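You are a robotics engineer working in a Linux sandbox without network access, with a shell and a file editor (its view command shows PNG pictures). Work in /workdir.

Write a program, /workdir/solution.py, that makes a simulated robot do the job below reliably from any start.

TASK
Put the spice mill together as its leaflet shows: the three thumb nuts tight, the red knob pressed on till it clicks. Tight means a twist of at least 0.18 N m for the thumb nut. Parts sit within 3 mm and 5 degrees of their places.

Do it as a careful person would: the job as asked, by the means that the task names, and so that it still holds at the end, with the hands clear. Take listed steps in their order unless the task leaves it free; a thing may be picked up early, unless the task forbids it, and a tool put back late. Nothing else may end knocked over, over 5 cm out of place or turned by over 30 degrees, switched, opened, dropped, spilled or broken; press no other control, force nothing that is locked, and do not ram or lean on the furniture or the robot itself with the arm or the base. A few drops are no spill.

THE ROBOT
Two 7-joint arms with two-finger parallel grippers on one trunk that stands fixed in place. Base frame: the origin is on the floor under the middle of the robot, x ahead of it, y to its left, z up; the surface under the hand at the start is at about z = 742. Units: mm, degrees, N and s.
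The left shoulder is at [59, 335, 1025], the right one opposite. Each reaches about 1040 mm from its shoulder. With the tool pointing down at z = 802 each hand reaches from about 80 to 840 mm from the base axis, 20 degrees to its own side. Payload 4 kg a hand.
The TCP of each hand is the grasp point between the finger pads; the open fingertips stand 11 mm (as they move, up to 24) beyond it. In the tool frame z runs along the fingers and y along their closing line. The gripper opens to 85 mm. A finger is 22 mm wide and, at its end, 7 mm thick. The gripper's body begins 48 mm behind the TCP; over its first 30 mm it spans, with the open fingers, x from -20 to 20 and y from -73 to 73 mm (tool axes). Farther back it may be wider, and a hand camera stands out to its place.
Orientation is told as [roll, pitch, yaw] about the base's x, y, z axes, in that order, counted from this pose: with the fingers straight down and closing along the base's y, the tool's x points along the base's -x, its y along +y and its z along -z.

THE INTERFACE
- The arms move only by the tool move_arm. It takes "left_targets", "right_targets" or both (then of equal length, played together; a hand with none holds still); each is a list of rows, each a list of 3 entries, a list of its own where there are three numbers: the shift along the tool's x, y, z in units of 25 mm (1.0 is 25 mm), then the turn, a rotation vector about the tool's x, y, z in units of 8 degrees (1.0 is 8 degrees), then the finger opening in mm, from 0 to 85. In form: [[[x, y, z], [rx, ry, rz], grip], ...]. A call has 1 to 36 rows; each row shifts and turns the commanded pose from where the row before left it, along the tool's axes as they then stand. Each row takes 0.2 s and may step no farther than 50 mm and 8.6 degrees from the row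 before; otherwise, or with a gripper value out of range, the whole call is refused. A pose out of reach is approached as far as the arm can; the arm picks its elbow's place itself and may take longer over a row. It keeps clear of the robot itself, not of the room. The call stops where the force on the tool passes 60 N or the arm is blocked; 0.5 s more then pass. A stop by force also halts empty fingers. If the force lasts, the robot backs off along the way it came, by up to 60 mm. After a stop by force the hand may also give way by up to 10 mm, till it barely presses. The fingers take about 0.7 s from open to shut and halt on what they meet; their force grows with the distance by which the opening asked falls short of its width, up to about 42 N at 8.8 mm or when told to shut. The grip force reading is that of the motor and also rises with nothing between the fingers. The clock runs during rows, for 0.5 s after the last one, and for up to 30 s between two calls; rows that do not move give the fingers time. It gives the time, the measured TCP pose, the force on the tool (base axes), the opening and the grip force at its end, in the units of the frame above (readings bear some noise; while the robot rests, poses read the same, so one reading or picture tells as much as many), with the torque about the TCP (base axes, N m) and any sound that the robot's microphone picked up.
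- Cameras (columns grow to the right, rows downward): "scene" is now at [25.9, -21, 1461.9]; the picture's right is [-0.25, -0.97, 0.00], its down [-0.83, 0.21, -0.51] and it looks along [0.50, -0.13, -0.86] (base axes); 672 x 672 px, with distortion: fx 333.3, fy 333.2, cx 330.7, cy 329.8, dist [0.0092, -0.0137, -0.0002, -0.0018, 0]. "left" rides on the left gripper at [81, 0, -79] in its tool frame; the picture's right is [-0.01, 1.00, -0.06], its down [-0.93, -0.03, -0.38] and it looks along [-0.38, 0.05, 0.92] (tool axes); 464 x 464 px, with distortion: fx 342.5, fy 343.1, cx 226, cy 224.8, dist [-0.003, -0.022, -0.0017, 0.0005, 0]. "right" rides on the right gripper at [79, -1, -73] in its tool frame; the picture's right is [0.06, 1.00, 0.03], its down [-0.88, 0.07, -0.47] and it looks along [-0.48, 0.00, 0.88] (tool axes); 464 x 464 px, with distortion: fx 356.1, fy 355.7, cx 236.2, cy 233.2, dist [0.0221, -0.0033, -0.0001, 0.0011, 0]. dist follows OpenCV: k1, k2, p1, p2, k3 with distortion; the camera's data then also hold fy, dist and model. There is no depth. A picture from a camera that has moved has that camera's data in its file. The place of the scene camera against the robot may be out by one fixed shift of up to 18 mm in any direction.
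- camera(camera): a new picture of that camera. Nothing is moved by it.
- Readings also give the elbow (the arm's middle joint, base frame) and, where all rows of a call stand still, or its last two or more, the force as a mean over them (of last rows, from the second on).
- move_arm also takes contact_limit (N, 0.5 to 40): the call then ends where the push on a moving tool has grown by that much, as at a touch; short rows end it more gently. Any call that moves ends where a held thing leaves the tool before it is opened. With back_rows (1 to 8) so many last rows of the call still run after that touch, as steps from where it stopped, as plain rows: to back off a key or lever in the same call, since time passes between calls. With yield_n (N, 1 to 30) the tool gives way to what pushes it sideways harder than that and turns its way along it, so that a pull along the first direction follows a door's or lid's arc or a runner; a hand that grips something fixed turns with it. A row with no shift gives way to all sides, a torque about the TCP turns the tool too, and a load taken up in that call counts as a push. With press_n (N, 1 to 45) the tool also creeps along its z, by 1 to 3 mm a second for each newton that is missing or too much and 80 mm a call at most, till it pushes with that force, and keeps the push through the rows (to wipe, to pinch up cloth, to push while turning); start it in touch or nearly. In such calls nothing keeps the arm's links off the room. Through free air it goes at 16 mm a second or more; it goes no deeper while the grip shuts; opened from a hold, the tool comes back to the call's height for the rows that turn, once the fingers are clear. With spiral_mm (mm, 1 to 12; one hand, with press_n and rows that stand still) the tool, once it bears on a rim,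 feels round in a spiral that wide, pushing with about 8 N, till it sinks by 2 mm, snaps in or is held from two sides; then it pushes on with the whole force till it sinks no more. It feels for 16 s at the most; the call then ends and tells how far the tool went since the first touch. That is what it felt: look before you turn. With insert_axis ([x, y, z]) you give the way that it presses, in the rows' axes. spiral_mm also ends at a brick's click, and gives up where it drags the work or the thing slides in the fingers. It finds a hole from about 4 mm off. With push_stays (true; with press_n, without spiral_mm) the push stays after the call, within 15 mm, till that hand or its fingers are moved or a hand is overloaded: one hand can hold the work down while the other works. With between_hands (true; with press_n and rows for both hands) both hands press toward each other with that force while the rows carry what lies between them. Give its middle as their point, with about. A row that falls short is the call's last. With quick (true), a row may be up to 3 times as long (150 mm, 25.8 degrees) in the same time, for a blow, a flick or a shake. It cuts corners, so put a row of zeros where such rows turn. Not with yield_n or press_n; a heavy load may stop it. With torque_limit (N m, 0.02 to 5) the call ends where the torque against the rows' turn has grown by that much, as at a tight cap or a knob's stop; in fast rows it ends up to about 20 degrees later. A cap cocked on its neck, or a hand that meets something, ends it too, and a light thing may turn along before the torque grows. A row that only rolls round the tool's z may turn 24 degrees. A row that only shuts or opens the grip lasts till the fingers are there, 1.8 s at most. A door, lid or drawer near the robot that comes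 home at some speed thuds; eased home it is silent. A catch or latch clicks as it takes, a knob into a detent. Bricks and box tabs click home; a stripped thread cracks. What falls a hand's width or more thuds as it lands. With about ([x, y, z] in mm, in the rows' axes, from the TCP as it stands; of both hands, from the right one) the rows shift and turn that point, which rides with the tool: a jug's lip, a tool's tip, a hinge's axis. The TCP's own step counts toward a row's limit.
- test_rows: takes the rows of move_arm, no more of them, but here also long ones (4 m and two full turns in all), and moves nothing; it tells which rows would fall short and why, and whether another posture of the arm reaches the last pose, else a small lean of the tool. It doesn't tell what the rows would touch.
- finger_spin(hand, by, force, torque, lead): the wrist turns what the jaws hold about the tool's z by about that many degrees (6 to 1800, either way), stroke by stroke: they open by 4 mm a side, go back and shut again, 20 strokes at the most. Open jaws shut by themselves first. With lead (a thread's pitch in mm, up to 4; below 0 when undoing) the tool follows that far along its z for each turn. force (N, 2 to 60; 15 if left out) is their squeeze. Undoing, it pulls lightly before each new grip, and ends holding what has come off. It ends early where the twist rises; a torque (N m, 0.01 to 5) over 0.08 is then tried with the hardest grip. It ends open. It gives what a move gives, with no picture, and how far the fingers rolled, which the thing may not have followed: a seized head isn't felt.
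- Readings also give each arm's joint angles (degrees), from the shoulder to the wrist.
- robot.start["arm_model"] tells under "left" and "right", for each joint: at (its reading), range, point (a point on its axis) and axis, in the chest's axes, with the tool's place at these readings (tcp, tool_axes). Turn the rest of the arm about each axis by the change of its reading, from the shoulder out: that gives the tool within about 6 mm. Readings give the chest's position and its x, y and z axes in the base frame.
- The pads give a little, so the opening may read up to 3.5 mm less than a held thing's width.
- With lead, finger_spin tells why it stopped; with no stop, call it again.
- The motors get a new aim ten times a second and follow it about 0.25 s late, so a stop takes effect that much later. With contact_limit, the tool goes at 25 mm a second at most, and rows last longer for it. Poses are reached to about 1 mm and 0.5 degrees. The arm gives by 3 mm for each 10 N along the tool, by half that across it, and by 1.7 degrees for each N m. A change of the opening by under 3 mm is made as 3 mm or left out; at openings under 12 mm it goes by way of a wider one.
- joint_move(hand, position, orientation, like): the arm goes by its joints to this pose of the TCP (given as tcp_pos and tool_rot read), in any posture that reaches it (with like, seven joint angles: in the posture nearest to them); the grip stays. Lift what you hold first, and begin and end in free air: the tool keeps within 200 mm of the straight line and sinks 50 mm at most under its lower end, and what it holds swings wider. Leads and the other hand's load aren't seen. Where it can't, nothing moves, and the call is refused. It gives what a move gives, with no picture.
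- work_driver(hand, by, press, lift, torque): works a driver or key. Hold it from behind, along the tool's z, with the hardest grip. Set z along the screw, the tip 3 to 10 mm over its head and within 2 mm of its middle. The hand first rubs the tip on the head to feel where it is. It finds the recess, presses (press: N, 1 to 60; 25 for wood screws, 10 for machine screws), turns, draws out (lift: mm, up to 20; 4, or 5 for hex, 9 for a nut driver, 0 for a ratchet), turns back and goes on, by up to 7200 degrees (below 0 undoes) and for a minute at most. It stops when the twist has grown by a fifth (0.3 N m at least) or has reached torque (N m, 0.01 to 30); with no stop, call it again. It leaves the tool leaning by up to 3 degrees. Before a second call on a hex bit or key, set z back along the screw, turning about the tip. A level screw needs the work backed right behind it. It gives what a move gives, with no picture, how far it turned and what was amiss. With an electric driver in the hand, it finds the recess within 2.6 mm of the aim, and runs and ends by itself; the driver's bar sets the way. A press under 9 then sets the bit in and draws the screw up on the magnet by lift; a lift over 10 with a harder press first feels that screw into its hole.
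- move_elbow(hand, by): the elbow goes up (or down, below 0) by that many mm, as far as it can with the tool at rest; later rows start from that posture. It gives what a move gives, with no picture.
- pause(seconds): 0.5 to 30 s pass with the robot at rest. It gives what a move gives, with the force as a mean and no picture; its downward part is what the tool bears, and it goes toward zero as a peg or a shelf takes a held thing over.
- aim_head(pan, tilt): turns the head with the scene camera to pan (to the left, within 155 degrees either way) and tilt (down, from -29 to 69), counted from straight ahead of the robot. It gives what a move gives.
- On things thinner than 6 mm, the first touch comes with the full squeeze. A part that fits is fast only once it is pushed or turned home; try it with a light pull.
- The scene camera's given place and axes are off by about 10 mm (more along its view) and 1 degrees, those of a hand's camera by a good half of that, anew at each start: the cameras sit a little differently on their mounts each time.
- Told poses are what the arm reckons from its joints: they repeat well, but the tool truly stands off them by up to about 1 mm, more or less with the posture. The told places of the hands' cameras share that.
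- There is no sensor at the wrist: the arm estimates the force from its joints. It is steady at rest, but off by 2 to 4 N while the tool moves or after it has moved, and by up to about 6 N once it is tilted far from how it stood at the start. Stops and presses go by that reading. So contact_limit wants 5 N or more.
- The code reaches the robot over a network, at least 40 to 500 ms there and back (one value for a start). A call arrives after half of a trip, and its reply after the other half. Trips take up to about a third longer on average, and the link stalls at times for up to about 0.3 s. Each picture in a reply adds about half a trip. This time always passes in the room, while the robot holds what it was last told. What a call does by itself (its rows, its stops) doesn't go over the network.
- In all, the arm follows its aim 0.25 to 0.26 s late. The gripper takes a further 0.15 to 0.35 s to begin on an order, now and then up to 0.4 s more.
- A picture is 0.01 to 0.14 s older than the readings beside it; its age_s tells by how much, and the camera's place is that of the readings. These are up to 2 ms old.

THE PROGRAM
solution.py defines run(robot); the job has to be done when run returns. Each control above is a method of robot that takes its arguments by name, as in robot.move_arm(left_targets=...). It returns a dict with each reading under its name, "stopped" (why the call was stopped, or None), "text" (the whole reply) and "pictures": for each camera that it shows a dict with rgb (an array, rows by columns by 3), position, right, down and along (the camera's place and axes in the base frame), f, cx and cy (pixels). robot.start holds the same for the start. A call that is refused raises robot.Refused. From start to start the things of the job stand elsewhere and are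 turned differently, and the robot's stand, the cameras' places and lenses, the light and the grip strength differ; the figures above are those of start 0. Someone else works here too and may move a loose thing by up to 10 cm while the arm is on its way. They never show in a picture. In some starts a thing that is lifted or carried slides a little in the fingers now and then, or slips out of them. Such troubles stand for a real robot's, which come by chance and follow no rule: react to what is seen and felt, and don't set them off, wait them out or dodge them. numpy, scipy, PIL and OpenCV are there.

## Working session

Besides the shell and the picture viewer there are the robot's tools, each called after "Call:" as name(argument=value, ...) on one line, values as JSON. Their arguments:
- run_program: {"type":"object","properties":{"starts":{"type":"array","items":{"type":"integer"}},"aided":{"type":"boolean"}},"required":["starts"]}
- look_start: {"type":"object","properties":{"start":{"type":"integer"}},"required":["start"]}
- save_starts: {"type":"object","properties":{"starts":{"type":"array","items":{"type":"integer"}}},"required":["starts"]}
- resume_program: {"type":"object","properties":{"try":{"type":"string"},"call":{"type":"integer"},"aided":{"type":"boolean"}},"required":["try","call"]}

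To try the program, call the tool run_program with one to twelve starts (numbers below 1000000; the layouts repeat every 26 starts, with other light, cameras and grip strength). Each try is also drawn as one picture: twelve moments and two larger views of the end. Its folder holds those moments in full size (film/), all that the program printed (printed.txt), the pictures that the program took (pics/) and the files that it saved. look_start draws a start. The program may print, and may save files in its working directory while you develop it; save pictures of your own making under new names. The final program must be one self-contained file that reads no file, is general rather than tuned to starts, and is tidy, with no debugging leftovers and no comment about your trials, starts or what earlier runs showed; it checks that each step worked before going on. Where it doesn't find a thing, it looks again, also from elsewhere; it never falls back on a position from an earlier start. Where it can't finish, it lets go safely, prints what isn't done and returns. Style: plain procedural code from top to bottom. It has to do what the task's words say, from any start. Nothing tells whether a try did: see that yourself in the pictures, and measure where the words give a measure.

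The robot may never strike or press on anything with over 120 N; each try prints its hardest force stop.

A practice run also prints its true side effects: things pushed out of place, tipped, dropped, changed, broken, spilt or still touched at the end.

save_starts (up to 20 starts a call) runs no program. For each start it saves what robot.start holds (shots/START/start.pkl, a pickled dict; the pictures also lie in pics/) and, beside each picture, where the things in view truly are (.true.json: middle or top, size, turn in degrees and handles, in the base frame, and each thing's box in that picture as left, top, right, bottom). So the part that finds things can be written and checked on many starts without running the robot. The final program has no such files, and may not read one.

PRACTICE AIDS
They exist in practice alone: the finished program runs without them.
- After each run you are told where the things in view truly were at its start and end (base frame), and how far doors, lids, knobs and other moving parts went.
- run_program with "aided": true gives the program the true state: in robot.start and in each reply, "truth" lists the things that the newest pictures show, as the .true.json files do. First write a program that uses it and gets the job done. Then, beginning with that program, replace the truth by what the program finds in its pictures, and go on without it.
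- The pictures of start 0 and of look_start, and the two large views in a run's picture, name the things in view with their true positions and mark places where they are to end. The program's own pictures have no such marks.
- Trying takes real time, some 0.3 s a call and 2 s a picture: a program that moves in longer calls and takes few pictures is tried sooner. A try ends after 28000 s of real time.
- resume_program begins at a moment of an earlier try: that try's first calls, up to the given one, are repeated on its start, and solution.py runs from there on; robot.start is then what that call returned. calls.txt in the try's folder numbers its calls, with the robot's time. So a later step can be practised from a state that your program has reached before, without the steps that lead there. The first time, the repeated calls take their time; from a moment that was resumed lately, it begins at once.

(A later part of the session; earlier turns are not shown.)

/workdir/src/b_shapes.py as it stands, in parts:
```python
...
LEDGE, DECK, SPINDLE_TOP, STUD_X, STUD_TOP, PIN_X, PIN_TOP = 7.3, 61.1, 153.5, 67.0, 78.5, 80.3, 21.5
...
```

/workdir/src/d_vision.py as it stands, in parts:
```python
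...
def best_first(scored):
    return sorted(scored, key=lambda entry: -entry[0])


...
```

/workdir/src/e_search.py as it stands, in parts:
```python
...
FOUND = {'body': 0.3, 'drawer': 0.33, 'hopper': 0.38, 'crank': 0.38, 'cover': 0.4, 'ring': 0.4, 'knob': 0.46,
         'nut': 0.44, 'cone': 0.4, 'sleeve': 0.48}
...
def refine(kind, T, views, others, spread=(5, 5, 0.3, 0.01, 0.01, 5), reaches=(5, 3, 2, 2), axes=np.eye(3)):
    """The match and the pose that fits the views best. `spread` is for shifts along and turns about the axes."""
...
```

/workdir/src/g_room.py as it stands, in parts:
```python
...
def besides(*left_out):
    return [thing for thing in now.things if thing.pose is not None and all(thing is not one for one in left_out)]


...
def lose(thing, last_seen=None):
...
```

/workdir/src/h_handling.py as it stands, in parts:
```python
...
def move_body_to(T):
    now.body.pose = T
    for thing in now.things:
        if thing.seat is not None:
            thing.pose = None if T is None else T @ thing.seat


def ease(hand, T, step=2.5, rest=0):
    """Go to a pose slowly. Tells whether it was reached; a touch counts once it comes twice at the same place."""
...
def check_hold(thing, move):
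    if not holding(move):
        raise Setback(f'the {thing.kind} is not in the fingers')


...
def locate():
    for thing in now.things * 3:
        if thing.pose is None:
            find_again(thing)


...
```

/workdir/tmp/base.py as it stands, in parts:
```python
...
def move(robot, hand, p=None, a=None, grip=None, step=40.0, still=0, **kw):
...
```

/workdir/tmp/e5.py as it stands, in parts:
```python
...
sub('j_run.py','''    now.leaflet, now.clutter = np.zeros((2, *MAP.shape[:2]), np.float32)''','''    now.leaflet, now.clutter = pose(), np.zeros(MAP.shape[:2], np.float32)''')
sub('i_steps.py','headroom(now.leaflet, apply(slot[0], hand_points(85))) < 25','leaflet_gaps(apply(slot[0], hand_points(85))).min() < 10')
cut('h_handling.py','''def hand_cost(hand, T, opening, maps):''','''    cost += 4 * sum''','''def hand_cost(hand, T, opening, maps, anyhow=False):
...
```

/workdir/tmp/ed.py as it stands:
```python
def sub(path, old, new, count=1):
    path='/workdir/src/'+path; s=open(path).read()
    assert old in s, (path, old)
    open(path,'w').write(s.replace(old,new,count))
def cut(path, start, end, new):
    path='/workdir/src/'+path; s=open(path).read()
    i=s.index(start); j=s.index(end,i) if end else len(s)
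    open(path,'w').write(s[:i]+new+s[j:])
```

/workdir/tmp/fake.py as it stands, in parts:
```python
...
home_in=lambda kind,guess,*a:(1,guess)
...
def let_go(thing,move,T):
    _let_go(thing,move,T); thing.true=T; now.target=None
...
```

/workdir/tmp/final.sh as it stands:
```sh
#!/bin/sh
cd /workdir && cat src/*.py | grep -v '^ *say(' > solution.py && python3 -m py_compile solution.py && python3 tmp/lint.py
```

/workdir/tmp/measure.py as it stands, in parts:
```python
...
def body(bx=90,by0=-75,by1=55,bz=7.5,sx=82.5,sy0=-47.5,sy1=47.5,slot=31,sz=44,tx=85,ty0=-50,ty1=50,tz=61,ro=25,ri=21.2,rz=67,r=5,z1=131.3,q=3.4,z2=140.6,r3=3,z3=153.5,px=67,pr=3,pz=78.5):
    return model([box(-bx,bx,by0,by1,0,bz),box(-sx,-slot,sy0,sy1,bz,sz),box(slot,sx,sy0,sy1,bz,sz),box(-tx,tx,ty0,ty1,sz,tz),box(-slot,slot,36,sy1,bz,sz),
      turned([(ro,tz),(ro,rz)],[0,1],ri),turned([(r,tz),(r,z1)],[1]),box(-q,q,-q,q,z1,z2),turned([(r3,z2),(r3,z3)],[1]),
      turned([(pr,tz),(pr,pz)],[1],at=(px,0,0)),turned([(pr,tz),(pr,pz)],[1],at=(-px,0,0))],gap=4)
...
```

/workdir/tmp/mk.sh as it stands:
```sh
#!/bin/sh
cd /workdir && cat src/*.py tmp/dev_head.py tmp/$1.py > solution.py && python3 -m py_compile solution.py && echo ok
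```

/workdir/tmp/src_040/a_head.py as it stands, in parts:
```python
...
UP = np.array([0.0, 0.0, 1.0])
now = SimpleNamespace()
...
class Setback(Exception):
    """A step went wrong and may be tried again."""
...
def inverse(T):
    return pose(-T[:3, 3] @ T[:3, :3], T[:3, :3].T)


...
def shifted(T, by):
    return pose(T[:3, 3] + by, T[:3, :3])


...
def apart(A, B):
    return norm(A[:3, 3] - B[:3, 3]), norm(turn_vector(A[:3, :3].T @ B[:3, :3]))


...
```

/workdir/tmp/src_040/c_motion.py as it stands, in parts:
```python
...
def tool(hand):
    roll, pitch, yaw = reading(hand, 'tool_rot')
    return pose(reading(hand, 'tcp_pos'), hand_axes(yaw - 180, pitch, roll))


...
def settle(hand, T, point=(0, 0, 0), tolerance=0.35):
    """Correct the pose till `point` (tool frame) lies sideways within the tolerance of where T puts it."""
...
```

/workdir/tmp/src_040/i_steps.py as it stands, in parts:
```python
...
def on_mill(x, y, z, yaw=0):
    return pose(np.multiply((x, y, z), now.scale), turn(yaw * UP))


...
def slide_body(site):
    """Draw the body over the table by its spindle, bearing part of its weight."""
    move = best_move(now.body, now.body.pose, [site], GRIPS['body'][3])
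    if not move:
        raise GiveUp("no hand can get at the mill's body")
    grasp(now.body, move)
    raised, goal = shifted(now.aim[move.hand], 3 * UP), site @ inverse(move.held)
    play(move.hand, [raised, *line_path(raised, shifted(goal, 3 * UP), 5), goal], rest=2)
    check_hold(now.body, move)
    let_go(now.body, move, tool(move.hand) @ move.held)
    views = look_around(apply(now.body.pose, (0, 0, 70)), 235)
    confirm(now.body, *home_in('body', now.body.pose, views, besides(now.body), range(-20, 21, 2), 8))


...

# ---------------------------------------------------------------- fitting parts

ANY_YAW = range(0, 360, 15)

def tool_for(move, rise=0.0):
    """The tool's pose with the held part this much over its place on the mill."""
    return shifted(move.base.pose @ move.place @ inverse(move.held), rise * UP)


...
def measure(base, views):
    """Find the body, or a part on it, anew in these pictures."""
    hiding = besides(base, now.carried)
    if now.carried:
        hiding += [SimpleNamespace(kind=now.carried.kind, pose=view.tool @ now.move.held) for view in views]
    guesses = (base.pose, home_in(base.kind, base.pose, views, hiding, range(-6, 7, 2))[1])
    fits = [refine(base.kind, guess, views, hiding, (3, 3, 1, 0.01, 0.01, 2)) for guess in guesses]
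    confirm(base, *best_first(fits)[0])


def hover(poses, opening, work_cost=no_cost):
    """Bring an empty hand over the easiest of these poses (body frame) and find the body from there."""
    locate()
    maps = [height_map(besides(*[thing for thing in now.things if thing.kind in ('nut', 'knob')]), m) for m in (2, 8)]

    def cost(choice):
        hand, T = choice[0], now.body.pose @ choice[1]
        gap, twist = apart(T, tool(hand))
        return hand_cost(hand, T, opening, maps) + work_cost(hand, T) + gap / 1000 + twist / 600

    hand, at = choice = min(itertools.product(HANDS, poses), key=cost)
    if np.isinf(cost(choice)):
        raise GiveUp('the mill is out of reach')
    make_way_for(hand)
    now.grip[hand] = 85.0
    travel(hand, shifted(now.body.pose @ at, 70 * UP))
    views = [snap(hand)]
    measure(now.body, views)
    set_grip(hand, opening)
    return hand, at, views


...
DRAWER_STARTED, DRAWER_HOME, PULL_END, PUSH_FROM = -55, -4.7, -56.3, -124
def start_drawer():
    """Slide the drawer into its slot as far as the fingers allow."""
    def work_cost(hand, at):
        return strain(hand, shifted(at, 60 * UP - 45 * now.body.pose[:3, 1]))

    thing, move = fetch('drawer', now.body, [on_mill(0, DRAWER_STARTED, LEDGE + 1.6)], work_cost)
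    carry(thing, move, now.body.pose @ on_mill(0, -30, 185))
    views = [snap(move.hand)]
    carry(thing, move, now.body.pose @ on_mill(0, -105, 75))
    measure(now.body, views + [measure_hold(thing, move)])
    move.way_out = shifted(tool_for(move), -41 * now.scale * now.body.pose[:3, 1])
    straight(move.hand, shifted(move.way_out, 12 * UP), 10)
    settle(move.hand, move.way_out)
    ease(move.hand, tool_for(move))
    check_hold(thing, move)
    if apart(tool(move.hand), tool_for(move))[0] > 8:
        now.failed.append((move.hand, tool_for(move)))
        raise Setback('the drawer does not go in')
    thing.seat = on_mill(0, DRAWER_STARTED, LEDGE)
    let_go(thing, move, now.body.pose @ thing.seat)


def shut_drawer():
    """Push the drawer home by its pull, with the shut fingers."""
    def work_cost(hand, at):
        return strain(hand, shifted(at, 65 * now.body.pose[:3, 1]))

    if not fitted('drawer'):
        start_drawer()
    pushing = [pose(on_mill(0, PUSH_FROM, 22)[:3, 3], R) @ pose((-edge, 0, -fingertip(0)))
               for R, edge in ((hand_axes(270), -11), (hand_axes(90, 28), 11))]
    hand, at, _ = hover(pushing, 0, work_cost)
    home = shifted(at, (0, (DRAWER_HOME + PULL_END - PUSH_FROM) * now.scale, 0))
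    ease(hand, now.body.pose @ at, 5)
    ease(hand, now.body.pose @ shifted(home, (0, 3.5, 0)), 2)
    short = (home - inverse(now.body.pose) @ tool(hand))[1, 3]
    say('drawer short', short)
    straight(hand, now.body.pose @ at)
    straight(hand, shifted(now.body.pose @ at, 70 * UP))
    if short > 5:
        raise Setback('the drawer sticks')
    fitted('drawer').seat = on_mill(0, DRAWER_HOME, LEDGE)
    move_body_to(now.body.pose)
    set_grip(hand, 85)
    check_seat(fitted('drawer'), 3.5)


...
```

```bash
cd /workdir/tmp && cat > e10.py <<'EOF'
from ed import *
cut('i_steps.py', '''    check_hold(now.body, move)
    let_go(now.body''', '''

# ---------------------------------------------------------------- fitting parts''', '''    let_go(now.body, move, tool(move.hand) @ move.held)
    lose(now.body)
    locate()
''')
cut('i_steps.py', '''    guesses = (base.pose, home_in(''', '''

def hover(''', '''    fits = [refine(base.kind, base.pose, views, hiding, spread)]
    for reach, swing in ((4, 6), (20, 12)):
        _, guess = home_in(base.kind, base.pose, views, hiding, range(-swing, swing + 1, 2), reach)
        fits = best_first(fits + [refine(base.kind, guess, views, hiding, spread)])
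        score, T = fits[0]
        if score > 0.45:
            break
    if score < 0.8 * FOUND[base.kind]:
        lose(now.body)
        raise Setback(f'the {base.kind} is not where it should be')
    if base is now.body:
        move_body_to(T)
    else:
        base.pose, base.seat = T, inverse(now.body.pose) @ T
''')
sub('i_steps.py', "    hiding = besides(base, now.carried)\n", "    hiding, spread = besides(base, now.carried), (3, 3, 1, 0.01, 0.01, 2)\n")
sub('i_steps.py', "LEDGE + 1.6", "LEDGE + 1.2")
cut('i_steps.py', '''    settle(move.hand, move.way_out)
''', '''

def shut_drawer''', '''    for rise in (0, -1.2, 1.2, -2.4):
        settle(move.hand, shifted(move.way_out, rise * UP))
        ease(move.hand, tool_for(move, rise))
        check_hold(thing, move)
        if apart(tool(move.hand), tool_for(move))[0] < 8:
            thing.seat = on_mill(0, DRAWER_STARTED, LEDGE)
            return let_go(thing, move, now.body.pose @ thing.seat)
    now.failed.append((move.hand, tool_for(move)))
    raise Setback('the drawer does not go in')
''')
EOF
python3 e10.py; cd ..; grep -n "confirm" src/*.py tmp/fake.py; sed -n 1,200p tmp/fake.py
```

```text
exec(open('/workdir/tmp/lib.py').read())
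import traceback
VERB=False
def say(*a):
    if VERB: print(*a)
def tent(cx,cy,yaw,W):
    s=W/420; along,inward=np.moveaxis((MAP-[cx,cy])@turn(yaw*UP)[:2,:2],2,0)
    return sized(pose((cx,cy,now.table),turn(yaw*UP)),s),((abs(along)<210*s)*2.75*np.maximum(0,96*s-abs(inward))).astype(np.float32)
def layout(seed):
    rng=np.random.default_rng(seed); U=rng.uniform
    now.scale=U(.93,1.07); now.table=U(731,750); ty=U(-8,8); cy=ty*12+U(-70,70); cx=U(880,975)
    now.leaflet,now.true_tent=tent(cx,cy,ty-90,420*now.scale)
    F=pose((cx,cy,0),turn(ty*UP)); L=(MAP-[cx,cy])@F[:2,:2]
    napkin=((L[...,0]+225)/48)**2+((L[...,1]-440)/100)**2<1
    table=(L[...,0]<105)&(L[...,0]>-690)&(L[...,1]>-600)&(MAP[...,1]<600)&(MAP[...,0]<1000)
    now.things=[SimpleNamespace(kind=k,pose=None,seat=None,last_seen=None) for k in ('body',)+PARTS]; now.body=now.things[0]
    for t in now.things:
        taken=cv2.dilate(np.uint8((height_map(besides(),0)+now.true_tent>0)|napkin|~table),disc(12))
        while True:
            p=np.array([U(480,740),U(-150,120)]) if t.kind=='body' else np.array([U(370,940 if U()<.35 else 830),cy+U(-480,400)])
            if min(norm(p-shoulder(h)[:2]) for h in HANDS)>890: continue
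            T=resting(t.kind,turn(U(0,360)*UP)@turn(RESTS[t.kind][0]),p)
            m=np.zeros(MAP.shape[:2],np.uint8); h=SHAPES[t.kind].hull
            fill_hull(m,cells(apply(sized(T),box(*np.c_[h.min(0),h.max(0)].ravel()).hull)))
            if not (m&taken).any(): break
        t.pose=T
    now.napkin=np.float32(napkin*50)
    chart_room(table&~napkin&(now.true_tent==0))
@functools.cache
def exact_solids(opening):
    return finger_solids(opening) + [
        box(-20, 20, -66 - opening / 12, 66 + opening / 12, -100, -48), box(-34, 34, -40, 40, -100, -78),
        box(-56, -35, -17, 17, -128, -88), box(38, 102, -19, 19, -122, -80), box(-46, 75, -46, 46, -175, -130),
        box(-48, 48, -48, 48, -360, -175)]
class Fake:
    class Refused(Exception): pass
    def __init__(s):
        s.T={h:rest_pose(h) for h in HANDS}; s.g={h:85. for h in HANDS}; s.notes=[]; s.rows=0
    def reply(s,stopped=None):
        r=dict(stopped=stopped,heard='click')
        for h in HANDS:
            r[h+'_tcp_pos']=s.T[h][:3,3].copy(); r[h+'_tool_rot']=Rotation.from_matrix(s.T[h][:3,:3]*[-1,1,-1]).as_euler('xyz',degrees=True)
            r[h+'_opening']=now.move.width if now.carried and now.move.hand==h and s.g[h]<now.move.width else s.g[h]; r[h+'_joint angles']=posture(h,s.T[h])
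        return r
    def note(s,text):
        names=[f.name for f in traceback.extract_stack()]; names=[n for n in names[names.index('carry_out')+1:] if n not in('note','move_arm','play','straight')] if 'carry_out' in names else ['end']
        key=(text.split('|')[0],'/'.join(names))
        if key not in [k for k,_ in s.notes]: s.notes.append((key,text+' @'+key[1]+' ['+now.stepname+']'))
    def move_arm(s,**k):
        h='left' if 'left_targets' in k else 'right'
        H=height_map([t for t in besides(now.carried) if t is not getattr(now,'target',None) and (t.seat is None)and t is not now.body],0)
        MILL=np.vstack([apply(sized(t.pose),outline(SHAPES[t.kind],np.array(e))[:,:3]) for t in besides(now.carried) if t is now.body or t.seat is not None for e in ((900.,0,100),(0,900.,100))]+[np.zeros((1,3))])
        for sh,rv,g in k[h+'_targets']:
            assert norm(np.array(sh))<=2.001 and (norm(np.array(rv))*8<=8.6 or (norm(np.array(rv[:2]))<1e-3 and abs(rv[2])<=3)), (sh,rv)
            A=s.T[h]; s.T[h]=A@pose(np.array(sh)*25,turn(np.array(rv)*8)); s.g[h]=g; s.rows+=1
            carrying=now.carried and now.move.hand==h
            P=hand_points(round(max(g,now.move.width) if carrying else g))
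            if carrying: P=np.vstack([P,apply(sized(now.move.held),SHAPES[now.carried.kind].edges[:,:3])])
            for T in line_path(A,s.T[h],10):
                Q=apply(T,P)
                if now.carried is not now.body and now.body.pose is not None and norm(T[:2,3]-now.body.pose[:2,3])<420:
                    L=apply(inverse(T),MILL)
                    for i,b in enumerate(exact_solids(max(g,now.move.width) if carrying else g)):
                        if i in (0,1,4,5) and ('nut' in now.stepname or 'squar' in now.stepname or g<1 or getattr(now,'target',None) is now.body): continue
                        d=np.minimum(L-b.low,b.high-L).min(1).max()
                        if d>(4 if i<8 and 'room' in now.stepname else 1 if i<8 and 'drawer' in now.stepname else 0): s.note('hit mill %d| %.1f at %s'%(i,d,apply(inverse(now.body.pose),T[:3,3]).round()))
                for name,M in (('tent',now.true_tent),('part',H),('napkin',now.napkin)):
                    hh=sample(M,cells(Q)[None],cv2.INTER_NEAREST)[0]; d=(Q[:,2]-now.table-hh)[hh>0]
                    if len(d) and d.min()<(-15 if name=='napkin' else -1): s.note('hit %s| %.0f at %s'%(name,d.min(),T[:3,3].round()))
            q=posture(h,s.T[h]); l=norm(stretch(h,s.T[h]))
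            if l>726 or l<255 or abs(q[6])>170 or q[5]>116 or q[5]<8: s.note('limit| %s %s l%.0f %s'%(h,s.T[h][:3,3].round(),l,q.round()))
        return s.reply()
    def finger_spin(s,**k): return s.reply('twist')
    def joint_move(s,hand,position,orientation,like):
        s.T[hand]=pose(position,hand_axes(orientation[2]-180,orientation[1],orientation[0])); return s.reply()
snap=raise_elbow=lambda hand:None; holding=lambda move:True
def look_at(thing,views): now.target=thing
measure_hold=lambda *a:None
measure=lambda *a:None
gap_of=lambda *a:0.
home_in=lambda kind,guess,*a:(1,guess)
_let_go=let_go
def let_go(thing,move,T):
    _let_go(thing,move,T); thing.true=T; now.target=None
def find_again(thing):
    T=thing.true; rests=[turn(y*UP)@turn(r) for r in RESTS[thing.kind] for y in range(0,360,5)]
    key=(lambda R:angle_between(R[:,2],T[:3,2])) if thing.kind in ROUND else (lambda R:norm(turn_vector(R.T@T[:3,:3])))
    if len(look_around(thing.last_seen,190))<3: now.robot.note('few views|')
    thing.pose=resting(thing.kind,min(rests,key=key),thing.last_seen)
_take=take
def take(thing,move):
    now.takes.append(thing.kind[:3]+('%d'%(180-tilt_of(thing.pose@move.grip)) if 180-tilt_of(thing.pose@move.grip)>44 else '')); say('take',thing.kind,move.hand,thing.pose[:3,3],'lean',180-tilt_of(thing.pose@move.grip),'heading',bearing((thing.pose@move.grip)[:3,0]),'cost',move.cost,'to',move.goal[:3,3]); _take(thing,move)
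def picture():
    im=np.zeros((*MAP.shape[:2],3),np.uint8); im[...,0]=np.clip(now.clutter*2,0,200); im[...,1]=np.clip(height_map(besides(),0)*20,0,255)
    return np.ascontiguousarray(im.transpose(1,0,2)[::-1,::-1])
def simulate(name):
    t0=time.time(); now.carried=now.move=None; now.failed=[]; now.takes=[]; R=now.robot=Fake(); now.reply=R.reply()
    now.aim={h:tool(h) for h in HANDS}; now.grip={h:85. for h in HANDS}
    now.mount={h:pose((80,0,-76),np.c_[[0,1,0],[-.906,0,-.423],[-.423,0,.906]]) for h in HANDS}
    im=picture(); res='ok'
    for t in now.things:
        n=max(len(viewpoints(h,middle(t.kind,t.pose),190)) for h in HANDS)
        if n<2: R.notes.append((0,'only %d views of %s at %s'%(n,t.kind,t.pose[:3,3].round())))
    for now.stepname,*step in STEPS[1:]:
        try: carry_out(*step)
        except GiveUp as e: res='FAIL %s: %s'%(now.stepname,e); break
        except Exception: res='BUG '+traceback.format_exc(-2); break
    else: withdraw()
    print(name,res,len(now.takes),' '.join(now.takes),'rows',R.rows,'%.0fs'%(time.time()-t0),*['\n     '+n for _,n in R.notes],flush=True)
    if res!='ok' or R.notes: cv2.imwrite('/workdir/tmp/fk/%s.png'%name,np.hstack([im,picture()]))
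os.makedirs('/workdir/tmp/fk',exist_ok=True)
def from_run(run):
    cp(run+'/cp_01.pkl'); t=[t for f in fits(run) for t in f['truth'] if 'leaflet' in t['name']][0]
    now.leaflet,now.true_tent=tent(t['centre'][0]+2,t['centre'][1],t['yaw'],t['size'][0]); now.napkin=0*now.leaflet
    chart_room(now.clutter==0)
def real_layout(n,variant):
    rng=np.random.default_rng(n*100+variant); U=rng.uniform
    parts,extra=pickle.load(open('/workdir/tmp/layouts.pkl','rb'))[n]; t=extra['mill leaflet']; off=U(-8,8,2)
    now.scale=U(.93,1.07); now.table=U(731,750); cx,cy=t['centre'][:2]+off
    now.leaflet,now.true_tent=tent(cx+2,cy,t['yaw'],420*U(.93,1.07))
    L=(MAP-[cx,cy])@turn((t['yaw']+90)*UP)[:2,:2]; c=(extra['napkin'] or dict(centre=(cx-200,cy+470)))['centre']
    napkin=((MAP[...,0]-c[0]-12)/48)**2+((MAP[...,1]-c[1]+8)/105)**2<1
    table=(L[...,0]<105)&(L[...,0]>-690)&(L[...,1]>-600)&(MAP[...,1]<600)&(MAP[...,0]<1000)
    now.things=[]
    for p in parts:
        k=p['name'].split()[-1]; yaw=U(0,360) if k=='knob' or (variant%2 and k=='drawer') else p['yaw']
        now.things.append(SimpleNamespace(kind=k,pose=resting(k,turn(yaw*UP)@turn(RESTS[k][0]),p['centre'][:2]+off),seat=None,last_seen=None))
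    now.things.sort(key=lambda t:t.kind!='body'); now.body=now.things[0]
    now.napkin=np.float32(napkin*50)
    chart_room(table&~napkin&(now.true_tent==0))
if __name__=='__main__':
    for a in sys.argv[1:]:
        if a=='-v': VERB=True; continue
        if a.startswith('runs'): from_run(a); simulate(a[5:])
        elif '.' in a: real_layout(*map(int,a.split('.'))); simulate(a)
        else: layout(int(a)); simulate(a)
```

```bash
cd /workdir && (python3 tmp/fake.py 16.0 18.0 23.1 3.0 > tmp/o1.txt 2>&1 & python3 tmp/fake.py 22.0 24.1 25.0 13.0 > tmp/o2.txt 2>&1; wait); cat tmp/o1.txt tmp/o2.txt; sh tmp/final.sh; cat tmp/full.py; sh tmp/mk.sh full
```

```text
16.0 ok 15 cov dra dra rin con sle hop nut nut cov cra nut kno kno kno rows 2687 30s
18.0 ok 13 cra dra rin con sle hop nut nut cov cra nut kno kno rows 2480 25s
23.1 ok 15 hop dra dra rin con sle hop nut nut cov cra nut kno kno kno rows 2717 30s
3.0 ok 15 cra dra rin con sle hop nut nut cov cra nut nut kno60 kno kno rows 2443 28s
22.0 ok 15 cov dra dra rin con sle hop nut nut cov cra nut kno kno kno rows 2558 36s
24.1 ok 15 cra dra rin con sle hop nut nut cov cra cra nut nut kno kno rows 2536 26s
25.0 ok 14 dra nut dra rin con sle hop nut nut cov cra nut kno kno rows 2578 25s
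13.0 ok 13 cra dra rin con sle hop nut nut cov cra nut kno50 kno rows 2489 24s
unused globals {'run'}
unused in no_cost {'hand', 'at'}
long [] lines 1936
[]

_run = run
def run(robot):
    _run(Spy(robot))
    now.robot.camera(camera='scene'); report()
    try:
        now.grip['right'] = 85.0
        travel('right', pose((600, -60, now.table + 330), hand_axes(180, -40)), step=40)
        cv2.imwrite('leaflet.png', now.robot.camera(camera='right')['pictures']['right']['rgb'][::-1, ::-1, ::-1])
    except Exception as e: say('leaflet', e)
ok
```

Call:
run_program(starts=[52,53,54,55,56,57,58,59,60,61,62,63], aided=true)

```text
start 52: the program ran to its end; ended at 1722 s after 693 calls; force stops 0; side effects: none; picture: runs/041_start52/film.png
truly, at the start (base frame, mm): spice mill body middle [662.0, -45.0, 816.0], turned -82.0 degrees; mill drawer middle [559.0, 178.0, 758.0], turned -6.0 degrees; grinding ring middle [470.0, -278.0, 751.0], turned -78.0 degrees; grinding cone middle [726.0, 165.0, 756.0], turned 158.0 degrees; brass hopper middle [776.0, 0.0, 768.0], turned 109.0 degrees; spindle sleeve middle [636.0, 95.0, 761.0], turned 107.0 degrees; hopper cover middle [461.0, -14.0, 751.0], turned -44.0 degrees; crank middle [586.0, -216.0, 753.0], turned -121.0 degrees; thumb nut middle [604.0, -301.0, 749.0], turned 150.0 degrees; thumb nut middle [500.0, -156.0, 749.0], turned -10.0 degrees; thumb nut middle [573.0, -377.0, 749.0], turned -157.0 degrees; crank knob middle [720.0, 119.0, 754.0], turned -111.0 degrees
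truly, at the end (base frame, mm): spice mill body middle [587.0, -45.0, 816.0], turned -81.0 degrees; mill drawer middle [584.0, -44.0, 766.0], turned -81.0 degrees; brass hopper middle [596.0, -43.0, 828.0], turned 99.0 degrees; hopper cover middle [596.0, -43.0, 858.0], turned -140.0 degrees; crank middle [602.0, -81.0, 880.0], turned -81.0 degrees; thumb nut middle [607.0, -107.0, 813.0], turned -19.0 degrees; thumb nut middle [586.0, 21.0, 813.0], turned -35.0 degrees; thumb nut middle [596.0, -43.0, 885.0], turned -88.0 degrees; crank knob middle [608.0, -119.0, 893.0], turned 143.0 degrees; red napkin middle [702.0, 405.0, 767.0], its own corners [[750.0, 496.0, 743.0], [680.0, 435.0, 742.0], [686.0, 292.0, 742.0], [756.0, 444.0, 742.0]], 17% lying open; spice mill leaflet middle [926.0, -34.0, 879.0], turned -91.0 degrees
The mill is put together: the three nuts are tight and the knob has clicked.

start 53: the program ran to its end; ended at 2300 s after 842 calls; force stops 0; side effects: none; picture: runs/041_start53/film.png
truly, at the start (base frame, mm): spice mill body middle [720.0, 88.0, 810.0], turned 2.0 degrees; mill drawer middle [587.0, 338.0, 754.0], turned 105.0 degrees; grinding ring middle [613.0, -322.0, 747.0], turned -21.0 degrees; grinding cone middle [450.0, 28.0, 753.0], turned -68.0 degrees; brass hopper middle [713.0, -89.0, 764.0], turned -4.0 degrees; spindle sleeve middle [672.0, 194.0, 757.0], turned -34.0 degrees; hopper cover middle [628.0, 245.0, 747.0], turned 134.0 degrees; crank middle [532.0, -149.0, 749.0], turned -140.0 degrees; thumb nut middle [657.0, -260.0, 745.0], turned 12.0 degrees; thumb nut middle [764.0, -157.0, 745.0], turned 30.0 degrees; thumb nut middle [537.0, 55.0, 745.0], turned -77.0 degrees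; crank knob middle [767.0, 209.0, 750.0], turned 14.0 degrees; red napkin middle [706.0, 473.0, 763.0], its own corners [[744.0, 570.0, 740.0], [681.0, 501.0, 739.0], [704.0, 360.0, 739.0], [756.0, 519.0, 739.0]], 17% lying open
truly, at the end (base frame, mm): spice mill body middle [587.0, 92.0, 810.0], turned 5.0 degrees; mill drawer middle [588.0, 90.0, 762.0], turned 5.0 degrees; brass hopper middle [586.0, 101.0, 821.0], turned 5.0 degrees; hopper cover middle [587.0, 102.0, 850.0], turned -176.0 degrees; crank middle [622.0, 105.0, 870.0], turned 5.0 degrees; thumb nut middle [648.0, 107.0, 807.0], turned 72.0 degrees; thumb nut middle [586.0, 102.0, 876.0], turned -131.0 degrees; thumb nut middle [525.0, 96.0, 807.0], turned -5.0 degrees; crank knob middle [660.0, 108.0, 883.0], turned 80.0 degrees; red napkin middle [706.0, 473.0, 763.0], its own corners [[744.0, 570.0, 740.0], [681.0, 501.0, 739.0], [704.0, 360.0, 739.0], [756.0, 519.0, 739.0]], 17% lying open; spice mill leaflet middle [960.0, -22.0, 872.0], turned -83.0 degrees
Setback: the drawer is not in the fingers
Setback: the right hand did not get where it should: stopped in row 7 (right hand): the held thing left the tool; the commanded pose is now the measured one
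Setback: the right hand did not get where it should: stopped in row 7 (right hand): the held thing left the tool; the commanded pose is now the measured one
Setback: the left hand did not get where it should: stopped in row 11 (left hand): the held thing left the tool; the commanded pose is now the measured one
Setback: the left hand did not get where it should: out of reach
Setback: the left hand did not get where it should: stopped in row 9 (left hand): the held thing left the tool; the commanded pose is now the measured one
The mill is put together: the three nuts are tight and the knob has clicked.

start 54: the program ran to its end; ended at 1668 s after 642 calls; force stops 0; side effects: none; picture: runs/041_start54/film.png
truly, at the start (base frame, mm): spice mill body middle [485.0, 118.0, 813.0], turned -4.0 degrees; mill drawer middle [616.0, 307.0, 749.0], turned 81.0 degrees; grinding ring middle [753.0, -245.0, 740.0], turned 74.0 degrees; grinding cone middle [653.0, 95.0, 747.0], turned -151.0 degrees; brass hopper middle [567.0, -223.0, 760.0], turned -172.0 degrees; spindle sleeve middle [825.0, 59.0, 752.0], turned 70.0 degrees; hopper cover middle [706.0, -36.0, 741.0], turned -29.0 degrees; crank middle [732.0, 197.0, 742.0], turned -44.0 degrees; thumb nut middle [607.0, -59.0, 738.0], turned 50.0 degrees; thumb nut middle [640.0, -93.0, 738.0], turned 49.0 degrees; thumb nut middle [516.0, -84.0, 738.0], turned -39.0 degrees; crank knob middle [714.0, 322.0, 743.0], turned -143.0 degrees
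truly, at the end (base frame, mm): spice mill body middle [484.0, 118.0, 813.0], turned -4.0 degrees; mill drawer middle [483.0, 115.0, 757.0], turned -4.0 degrees; brass hopper middle [485.0, 129.0, 826.0], turned 176.0 degrees; hopper cover middle [485.0, 128.0, 859.0], turned 28.0 degrees; crank middle [527.0, 125.0, 883.0], turned -5.0 degrees; thumb nut middle [556.0, 124.0, 809.0], turned -100.0 degrees; thumb nut middle [485.0, 129.0, 889.0], turned -103.0 degrees; thumb nut middle [414.0, 133.0, 809.0], turned -123.0 degrees; crank knob middle [570.0, 122.0, 897.0], turned 26.0 degrees; red napkin middle [710.0, 493.0, 755.0], its own corners [[755.0, 587.0, 732.0], [687.0, 522.0, 731.0], [700.0, 380.0, 731.0], [763.0, 535.0, 731.0]], 17% lying open; spice mill leaflet middle [955.0, 22.0, 857.0], turned -87.0 degrees
Setback: the ring is not in the fingers
The mill is put together: the three nuts are tight and the knob has clicked.

start 55: the program ran to its end; ended at 1942 s after 640 calls; force stops 0; side effects: none; picture: runs/041_start55/film.png
truly, at the start (base frame, mm): spice mill body middle [518.0, 89.0, 816.0], turned 4.0 degrees; mill drawer middle [504.0, 333.0, 754.0], turned 71.0 degrees; grinding ring middle [546.0, -121.0, 745.0], turned 72.0 degrees; grinding cone middle [551.0, 201.0, 751.0], turned -172.0 degrees; brass hopper middle [733.0, -67.0, 764.0], turned 54.0 degrees; spindle sleeve middle [772.0, 78.0, 757.0], turned -73.0 degrees; hopper cover middle [754.0, 170.0, 746.0], turned 97.0 degrees; crank middle [605.0, -58.0, 747.0], turned 121.0 degrees; thumb nut middle [781.0, -246.0, 743.0], turned 105.0 degrees; thumb nut middle [631.0, -202.0, 743.0], turned 64.0 degrees; thumb nut middle [601.0, 354.0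, 743.0], turned -172.0 degrees; crank knob middle [769.0, 276.0, 749.0], turned 40.0 degrees
truly, at the end (base frame, mm): spice mill body middle [518.0, 89.0, 816.0], turned 3.0 degrees; mill drawer middle [518.0, 86.0, 762.0], turned 4.0 degrees; brass hopper middle [518.0, 99.0, 828.0], turned 4.0 degrees; hopper cover middle [517.0, 99.0, 861.0], turned 39.0 degrees; crank middle [558.0, 101.0, 883.0], turned 2.0 degrees; thumb nut middle [517.0, 99.0, 890.0], turned 32.0 degrees; thumb nut middle [586.0, 104.0, 812.0], turned -110.0 degrees; thumb nut middle [448.0, 95.0, 812.0], turned -108.0 degrees; crank knob middle [600.0, 102.0, 898.0], turned 76.0 degrees; red napkin middle [660.0, 528.0, 761.0], its own corners [[696.0, 625.0, 738.0], [634.0, 555.0, 737.0], [659.0, 414.0, 737.0], [709.0, 574.0, 737.0]], 17% lying open; spice mill leaflet middle [931.0, 117.0, 859.0], turned -82.0 degrees
The mill is put together: the three nuts are tight and the knob has clicked.

start 56: the program ran to its end; ended at 1584 s after 631 calls; force stops 0; side effects: none; picture: runs/041_start56/film.png
truly, at the start (base frame, mm): spice mill body middle [477.0, -76.0, 820.0], turned -176.0 degrees; mill drawer middle [439.0, 53.0, 763.0], turned 101.0 degrees; grinding ring middle [535.0, -357.0, 755.0], turned 141.0 degrees; grinding cone middle [717.0, 125.0, 761.0], turned 7.0 degrees; brass hopper middle [622.0, -362.0, 773.0], turned 60.0 degrees; spindle sleeve middle [656.0, -219.0, 766.0], turned 116.0 degrees; hopper cover middle [572.0, 164.0, 756.0], turned 155.0 degrees; crank middle [448.0, -292.0, 757.0], turned -155.0 degrees; thumb nut middle [729.0, -128.0, 754.0], turned -94.0 degrees; thumb nut middle [505.0, -194.0, 754.0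], turned -49.0 degrees; thumb nut middle [599.0, -149.0, 754.0], turned -128.0 degrees; crank knob middle [475.0, 151.0, 758.0], turned -69.0 degrees; spice mill leaflet middle [880.0, -119.0, 885.0], turned -90.0 degrees; red napkin middle [648.0, 316.0, 772.0], its own corners [[695.0, 409.0, 748.0], [625.0, 346.0, 747.0], [635.0, 203.0, 747.0], [702.0, 357.0, 747.0]], 17% lying open
truly, at the end (base frame, mm): spice mill body middle [478.0, -100.0, 820.0], turned -176.0 degrees; mill drawer middle [478.0, -97.0, 771.0], turned 5.0 degrees; brass hopper middle [479.0, -110.0, 831.0], turned -176.0 degrees; hopper cover middle [479.0, -110.0, 861.0], turned 172.0 degrees; crank middle [442.0, -112.0, 882.0], turned -177.0 degrees; thumb nut middle [479.0, -110.0, 887.0], turned 60.0 degrees; thumb nut middle [416.0, -114.0, 817.0], turned 11.0 degrees; thumb nut middle [542.0, -106.0, 817.0], turned -173.0 degrees; crank knob middle [404.0, -114.0, 895.0], turned -131.0 degrees; red napkin middle [648.0, 316.0, 772.0], its own corners [[695.0, 409.0, 748.0], [625.0, 346.0, 747.0], [635.0, 203.0, 747.0], [702.0, 357.0, 747.0]], 17% lying open; spice mill leaflet middle [880.0, -119.0, 885.0], turned -90.0 degrees
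Setback: the drawer does not go in
The mill is put together: the three nuts are tight and the knob has clicked.

start 57: the program ran to its end; ended at 1794 s after 658 calls; force stops 0; side effects: none; picture: runs/041_start57/film.png
truly, at the start (base frame, mm): spice mill body middle [687.0, -89.0, 827.0], turned 81.0 degrees; mill drawer middle [606.0, 121.0, 765.0], turned -95.0 degrees; grinding ring middle [516.0, -91.0, 757.0], turned -91.0 degrees; grinding cone middle [797.0, -158.0, 763.0], turned 119.0 degrees; brass hopper middle [383.0, -212.0, 776.0], turned -135.0 degrees; spindle sleeve middle [832.0, 38.0, 768.0], turned 19.0 degrees; hopper cover middle [720.0, 76.0, 758.0], turned -136.0 degrees; crank middle [747.0, -365.0, 759.0], turned 100.0 degrees; thumb nut middle [642.0, -244.0, 755.0], turned -39.0 degrees; thumb nut middle [575.0, 273.0, 755.0], turned 118.0 degrees; thumb nut middle [559.0, -282.0, 755.0], turned 179.0 degrees; crank knob middle [677.0, 207.0, 760.0], turned -154.0 degrees
truly, at the end (base frame, mm): spice mill body middle [550.0, -114.0, 827.0], turned 73.0 degrees; mill drawer middle [553.0, -114.0, 773.0], turned 73.0 degrees; brass hopper middle [540.0, -111.0, 839.0], turned -107.0 degrees; hopper cover middle [540.0, -111.0, 871.0], turned -169.0 degrees; crank middle [552.0, -73.0, 894.0], turned 72.0 degrees; thumb nut middle [560.0, -45.0, 824.0], turned -21.0 degrees; thumb nut middle [540.0, -111.0, 900.0], turned 19.0 degrees; thumb nut middle [520.0, -177.0, 824.0], turned 63.0 degrees; crank knob middle [565.0, -33.0, 908.0], turned 127.0 degrees; red napkin middle [773.0, 358.0, 773.0], its own corners [[824.0, 448.0, 749.0], [752.0, 389.0, 748.0], [754.0, 246.0, 748.0], [829.0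, 396.0, 748.0]], 17% lying open; spice mill leaflet middle [972.0, -134.0, 870.0], turned -95.0 degrees
Setback: the left hand did not get where it should: stopped in row 30 (left hand): the held thing left the tool; the commanded pose is now the measured one
The mill is put together: the three nuts are tight and the knob has clicked.

start 58: the program ran to its end; ended at 1856 s after 694 calls; force stops 0; side effects: none; picture: runs/041_start58/film.png
truly, at the start (base frame, mm): spice mill body middle [630.0, -9.0, 813.0], turned -86.0 degrees; mill drawer middle [363.0, 261.0, 752.0], turned -134.0 degrees; grinding ring middle [510.0, 24.0, 744.0], turned -45.0 degrees; grinding cone middle [544.0, 211.0, 750.0], turned 52.0 degrees; brass hopper middle [742.0, -271.0, 763.0], turned -70.0 degrees; spindle sleeve middle [722.0, 164.0, 755.0], turned 116.0 degrees; hopper cover middle [650.0, 271.0, 744.0], turned -133.0 degrees; crank middle [753.0, 36.0, 746.0], turned -78.0 degrees; thumb nut middle [741.0, -120.0, 742.0], turned -77.0 degrees; thumb nut middle [479.0, 101.0, 742.0], turned 160.0 degrees; thumb nut middle [512.0, -46.0, 742.0], turned -39.0 degrees; crank knob middle [627.0, 191.0, 747.0], turned 146.0 degrees; red napkin middle [648.0, 442.0, 759.0], its own corners [[685.0, 539.0, 736.0], [622.0, 469.0, 735.0], [647.0, 328.0, 735.0], [698.0, 488.0, 735.0]], 17% lying open
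truly, at the end (base frame, mm): spice mill body middle [554.0, -44.0, 813.0], turned -90.0 degrees; mill drawer middle [551.0, -43.0, 760.0], turned -90.0 degrees; brass hopper middle [565.0, -44.0, 826.0], turned -90.0 degrees; hopper cover middle [564.0, -43.0, 858.0], turned 136.0 degrees; crank middle [565.0, -84.0, 881.0], turned -91.0 degrees; thumb nut middle [565.0, -44.0, 887.0], turned -55.0 degrees; thumb nut middle [565.0, 25.0, 810.0], turned 43.0 degrees; thumb nut middle [564.0, -112.0, 810.0], turned 177.0 degrees; crank knob middle [564.0, -125.0, 895.0], turned 104.0 degrees; red napkin middle [648.0, 442.0, 759.0], its own corners [[685.0, 539.0, 736.0], [622.0, 469.0, 735.0], [647.0, 328.0, 735.0], [698.0, 488.0, 735.0]], 17% lying open; spice mill leaflet middle [934.0, 7.0, 874.0], turned -83.0 degrees
The mill is put together: the three nuts are tight and the knob has clicked.

start 59: the program ran to its end; ended at 1794 s after 626 calls; force stops 0; side effects: none; picture: runs/041_start59/film.png
truly, at the start (base frame, mm): spice mill body middle [705.0, 24.0, 806.0], turned 165.0 degrees; mill drawer middle [493.0, -44.0, 748.0], turned -69.0 degrees; grinding ring middle [620.0, -288.0, 740.0], turned -105.0 degrees; grinding cone middle [680.0, -146.0, 746.0], turned -172.0 degrees; brass hopper middle [790.0, -285.0, 758.0], turned -117.0 degrees; spindle sleeve middle [770.0, 111.0, 751.0], turned -23.0 degrees; hopper cover middle [726.0, 193.0, 740.0], turned -81.0 degrees; crank middle [501.0, -222.0, 742.0], turned -68.0 degrees; thumb nut middle [628.0, -226.0, 738.0], turned -100.0 degrees; thumb nut middle [626.0, -89.0, 738.0], turned -63.0 degrees; thumb nut middle [545.0, 177.0, 738.0], turned -145.0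 degrees; crank knob middle [501.0, 63.0, 743.0], turned 81.0 degrees; red napkin middle [720.0, 403.0, 756.0], its own corners [[766.0, 496.0, 733.0], [697.0, 432.0, 732.0], [708.0, 290.0, 732.0], [774.0, 444.0, 732.0]], 17% lying open
truly, at the end (base frame, mm): spice mill body middle [589.0, 63.0, 806.0], turned 167.0 degrees; mill drawer middle [590.0, 66.0, 756.0], turned 167.0 degrees; brass hopper middle [587.0, 53.0, 818.0], turned -13.0 degrees; hopper cover middle [587.0, 53.0, 849.0], turned -138.0 degrees; crank middle [550.0, 63.0, 870.0], turned 166.0 degrees; thumb nut middle [587.0, 54.0, 876.0], turned 20.0 degrees; thumb nut middle [524.0, 69.0, 803.0], turned 158.0 degrees; thumb nut middle [651.0, 39.0, 803.0], turned -89.0 degrees; crank knob middle [512.0, 72.0, 884.0], turned 151.0 degrees; red napkin middle [720.0, 403.0, 756.0], its own corners [[766.0, 496.0, 733.0], [697.0, 432.0, 732.0], [708.0, 290.0, 732.0], [774.0, 444.0, 732.0]], 17% lying open; spice mill leaflet middle [956.0, -30.0, 862.0], turned -89.0 degrees
The mill is put together: the three nuts are tight and the knob has clicked.

start 60: the program ran to its end; ended at 1557 s after 655 calls; force stops 0; side effects: none; picture: runs/041_start60/film.png
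truly, at the start (base frame, mm): spice mill body middle [688.0, -131.0, 830.0], turned -96.0 degrees; mill drawer middle [462.0, 1.0, 766.0], turned 107.0 degrees; grinding ring middle [819.0, 184.0, 758.0], turned -97.0 degrees; grinding cone middle [509.0, 172.0, 764.0], turned 30.0 degrees; brass hopper middle [767.0, -358.0, 778.0], turned -87.0 degrees; spindle sleeve middle [655.0, 159.0, 770.0], turned 92.0 degrees; hopper cover middle [537.0, -118.0, 758.0], turned 81.0 degrees; crank middle [610.0, -285.0, 760.0], turned -10.0 degrees; thumb nut middle [452.0, -115.0, 756.0], turned 158.0 degrees; thumb nut middle [612.0, -329.0, 756.0], turned -95.0 degrees; thumb nut middle [671.0, -509.0, 756.0], turned 133.0 degrees; crank knob middle [666.0, 69.0, 761.0], turned 122.0 degrees
truly, at the end (base frame, mm): spice mill body middle [642.0, -96.0, 830.0], turned -95.0 degrees; mill drawer middle [447.0, 279.0, 766.0], turned 77.0 degrees; grinding ring middle [819.0, 184.0, 758.0], turned -97.0 degrees; grinding cone middle [509.0, 172.0, 764.0], turned 30.0 degrees; brass hopper middle [767.0, -358.0, 778.0], turned -87.0 degrees; spindle sleeve middle [655.0, 159.0, 770.0], turned 92.0 degrees; hopper cover middle [469.0, -187.0, 758.0], turned -144.0 degrees; crank middle [610.0, -285.0, 760.0], turned -10.0 degrees; thumb nut middle [452.0, -115.0, 756.0], turned 158.0 degrees; thumb nut middle [612.0, -329.0, 756.0], turned -95.0 degrees; thumb nut middle [671.0, -509.0, 756.0], turned 133.0 degrees; crank knob middle [445.0, 107.0, 761.0], turned -86.0 degrees; red napkin middle [733.0, 340.0, 773.0], its own corners [[780.0, 432.0, 750.0], [710.0, 370.0, 749.0], [719.0, 227.0, 749.0], [787.0, 380.0, 749.0]], 17% lying open; spice mill leaflet middle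 [942.0, -136.0, 889.0], turned -95.0 degrees
Setback: the left hand did not get where it should: out of reach
Setback: the cover does not lie as it seemed to
Setback: the cover does not lie as it seemed to
Setback: the hand met something beside the cover
Setback: the cover does not lie as it seemed to
Setback: the cover does not lie as it seemed to
Setback: the cover does not lie as it seemed to
Stopped at making room for the work: it went wrong too often. Not done: making room for the work, putting the drawer in, fitting the ring, fitting the cone, fitting the sleeve, fitting the hopper, screwing the first nut on, tightening the first nut, screwing the second nut on, tightening the second nut, fitting the cover, fitting the crank, screwing the top nut on, squaring the crank, tightening the top nut, pressing the knob on, checking that the top nut is still tight

start 61: the program ran to its end; ended at 1859 s after 732 calls; force stops 0; side effects: none; picture: runs/041_start61/film.png
truly, at the start (base frame, mm): spice mill body middle [693.0, 35.0, 825.0], turned -98.0 degrees; mill drawer middle [820.0, 15.0, 763.0], turned 174.0 degrees; grinding ring middle [450.0, 337.0, 755.0], turned -35.0 degrees; grinding cone middle [633.0, 209.0, 761.0], turned 106.0 degrees; brass hopper middle [703.0, -313.0, 774.0], turned 138.0 degrees; spindle sleeve middle [515.0, 227.0, 766.0], turned -29.0 degrees; hopper cover middle [574.0, 278.0, 755.0], turned 83.0 degrees; crank middle [641.0, -208.0, 757.0], turned 40.0 degrees; thumb nut middle [590.0, -81.0, 753.0], turned 58.0 degrees; thumb nut middle [566.0, -295.0, 753.0], turned -109.0 degrees; thumb nut middle [827.0, -211.0, 753.0], turned -70.0 degrees; crank knob middle [549.0, 117.0, 758.0],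 turned -1.0 degrees; red napkin middle [693.0, 465.0, 770.0], its own corners [[730.0, 562.0, 747.0], [668.0, 492.0, 746.0], [692.0, 351.0, 746.0], [743.0, 511.0, 746.0]], 17% lying open
truly, at the end (base frame, mm): spice mill body middle [562.0, 60.0, 825.0], turned -95.0 degrees; mill drawer middle [559.0, 61.0, 771.0], turned -95.0 degrees; brass hopper middle [572.0, 60.0, 838.0], turned 85.0 degrees; hopper cover middle [573.0, 60.0, 870.0], turned 62.0 degrees; crank middle [569.0, 19.0, 893.0], turned -95.0 degrees; thumb nut middle [578.0, 129.0, 822.0], turned 57.0 degrees; thumb nut middle [567.0, -10.0, 822.0], turned -112.0 degrees; thumb nut middle [572.0, 60.0, 900.0], turned 154.0 degrees; crank knob middle [565.0, -23.0, 908.0], turned 9.0 degrees; red napkin middle [693.0, 465.0, 770.0], its own corners [[730.0, 562.0, 747.0], [668.0, 492.0, 746.0], [692.0, 351.0, 746.0], [743.0, 511.0, 746.0]], 17% lying open
Setback: the right hand did not get where it should: stopped in row 8 (right hand): the held thing left the tool; the commanded pose is now the measured one
The mill is put together: the three nuts are tight and the knob has clicked.

start 62: the program ran to its end; ended at 1877 s after 728 calls; force stops 0; side effects: none; picture: runs/041_start62/film.png
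truly, at the start (base frame, mm): spice mill body middle [674.0, -140.0, 817.0], turned 81.0 degrees; mill drawer middle [546.0, 20.0, 758.0], turned -93.0 degrees; grinding ring middle [629.0, 103.0, 750.0], turned -93.0 degrees; grinding cone middle [715.0, 42.0, 756.0], turned -153.0 degrees; brass hopper middle [650.0, -428.0, 769.0], turned 14.0 degrees; spindle sleeve middle [749.0, 142.0, 761.0], turned -11.0 degrees; hopper cover middle [542.0, -177.0, 751.0], turned -73.0 degrees; crank middle [506.0, -406.0, 752.0], turned 83.0 degrees; thumb nut middle [631.0, -269.0, 748.0], turned -44.0 degrees; thumb nut middle [467.0, -301.0, 748.0], turned -52.0 degrees; thumb nut middle [581.0, -253.0, 748.0], turned -46.0 degrees; crank knob middle [454.0, -110.0, 753.0], turned 73.0 degrees; red napkin middle [662.0, 349.0, 766.0], its own corners [[710.0, 440.0, 743.0], [639.0, 378.0, 742.0], [646.0, 236.0, 742.0], [716.0, 388.0, 742.0]], 17% lying open
truly, at the end (base frame, mm): spice mill body middle [559.0, -124.0, 817.0], turned 76.0 degrees; brass hopper middle [550.0, -122.0, 829.0], turned 76.0 degrees; hopper cover middle [550.0, -123.0, 860.0], turned 138.0 degrees; crank middle [560.0, -85.0, 881.0], turned 75.0 degrees; thumb nut middle [566.0, -58.0, 814.0], turned -94.0 degrees; thumb nut middle [550.0, -122.0, 887.0], turned -164.0 degrees; thumb nut middle [534.0, -186.0, 814.0], turned -151.0 degrees; crank knob middle [570.0, -47.0, 895.0], turned -89.0 degrees; red napkin middle [662.0, 349.0, 766.0], its own corners [[710.0, 440.0, 743.0], [639.0, 378.0, 742.0], [646.0, 236.0, 742.0], [716.0, 388.0, 742.0]], 17% lying open; spice mill leaflet middle [887.0, -99.0, 880.0], turned -90.0 degrees
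Setback: the right hand did not get where it should: stopped in row 7 (right hand): the held thing left the tool; the commanded pose is now the measured one
The mill is put together: the three nuts are tight and the knob has clicked.

start 63: the program ran to its end; ended at 1738 s after 638 calls; force stops 0; side effects: none; picture: runs/041_start63/film.png
truly, at the start (base frame, mm): spice mill body middle [583.0, -21.0, 817.0], turned 176.0 degrees; mill drawer middle [422.0, 75.0, 755.0], turned -34.0 degrees; grinding ring middle [632.0, 294.0, 747.0], turned 141.0 degrees; grinding cone middle [632.0, 107.0, 753.0], turned 176.0 degrees; brass hopper middle [678.0, -278.0, 766.0], turned 96.0 degrees; spindle sleeve middle [690.0, 174.0, 758.0], turned -116.0 degrees; hopper cover middle [721.0, 120.0, 748.0], turned -152.0 degrees; crank middle [450.0, -208.0, 749.0], turned 176.0 degrees; thumb nut middle [740.0, 38.0, 745.0], turned 144.0 degrees; thumb nut middle [761.0, -117.0, 745.0], turned 59.0 degrees; thumb nut middle [506.0, -149.0, 745.0], turned 115.0 degrees; crank knob middle [579.0, 222.0, 750.0], turned 29.0 degrees
truly, at the end (base frame, mm): spice mill body middle [583.0, -21.0, 817.0], turned 176.0 degrees; brass hopper middle [583.0, -31.0, 830.0], turned 176.0 degrees; hopper cover middle [583.0, -30.0, 861.0], turned 160.0 degrees; crank middle [543.0, -28.0, 884.0], turned 175.0 degrees; thumb nut middle [583.0, -31.0, 890.0], turned -174.0 degrees; thumb nut middle [514.0, -26.0, 814.0], turned -124.0 degrees; thumb nut middle [651.0, -36.0, 814.0], turned -83.0 degrees; crank knob middle [501.0, -25.0, 898.0], turned -125.0 degrees; red napkin middle [726.0, 398.0, 762.0], its own corners [[780.0, 487.0, 739.0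], [706.0, 429.0, 738.0], [705.0, 286.0, 738.0], [783.0, 435.0, 738.0]], 17% lying open; spice mill leaflet middle [921.0, -108.0, 863.0], turned -94.0 degrees
The mill is put together: the three nuts are tight and the knob has clicked.
```

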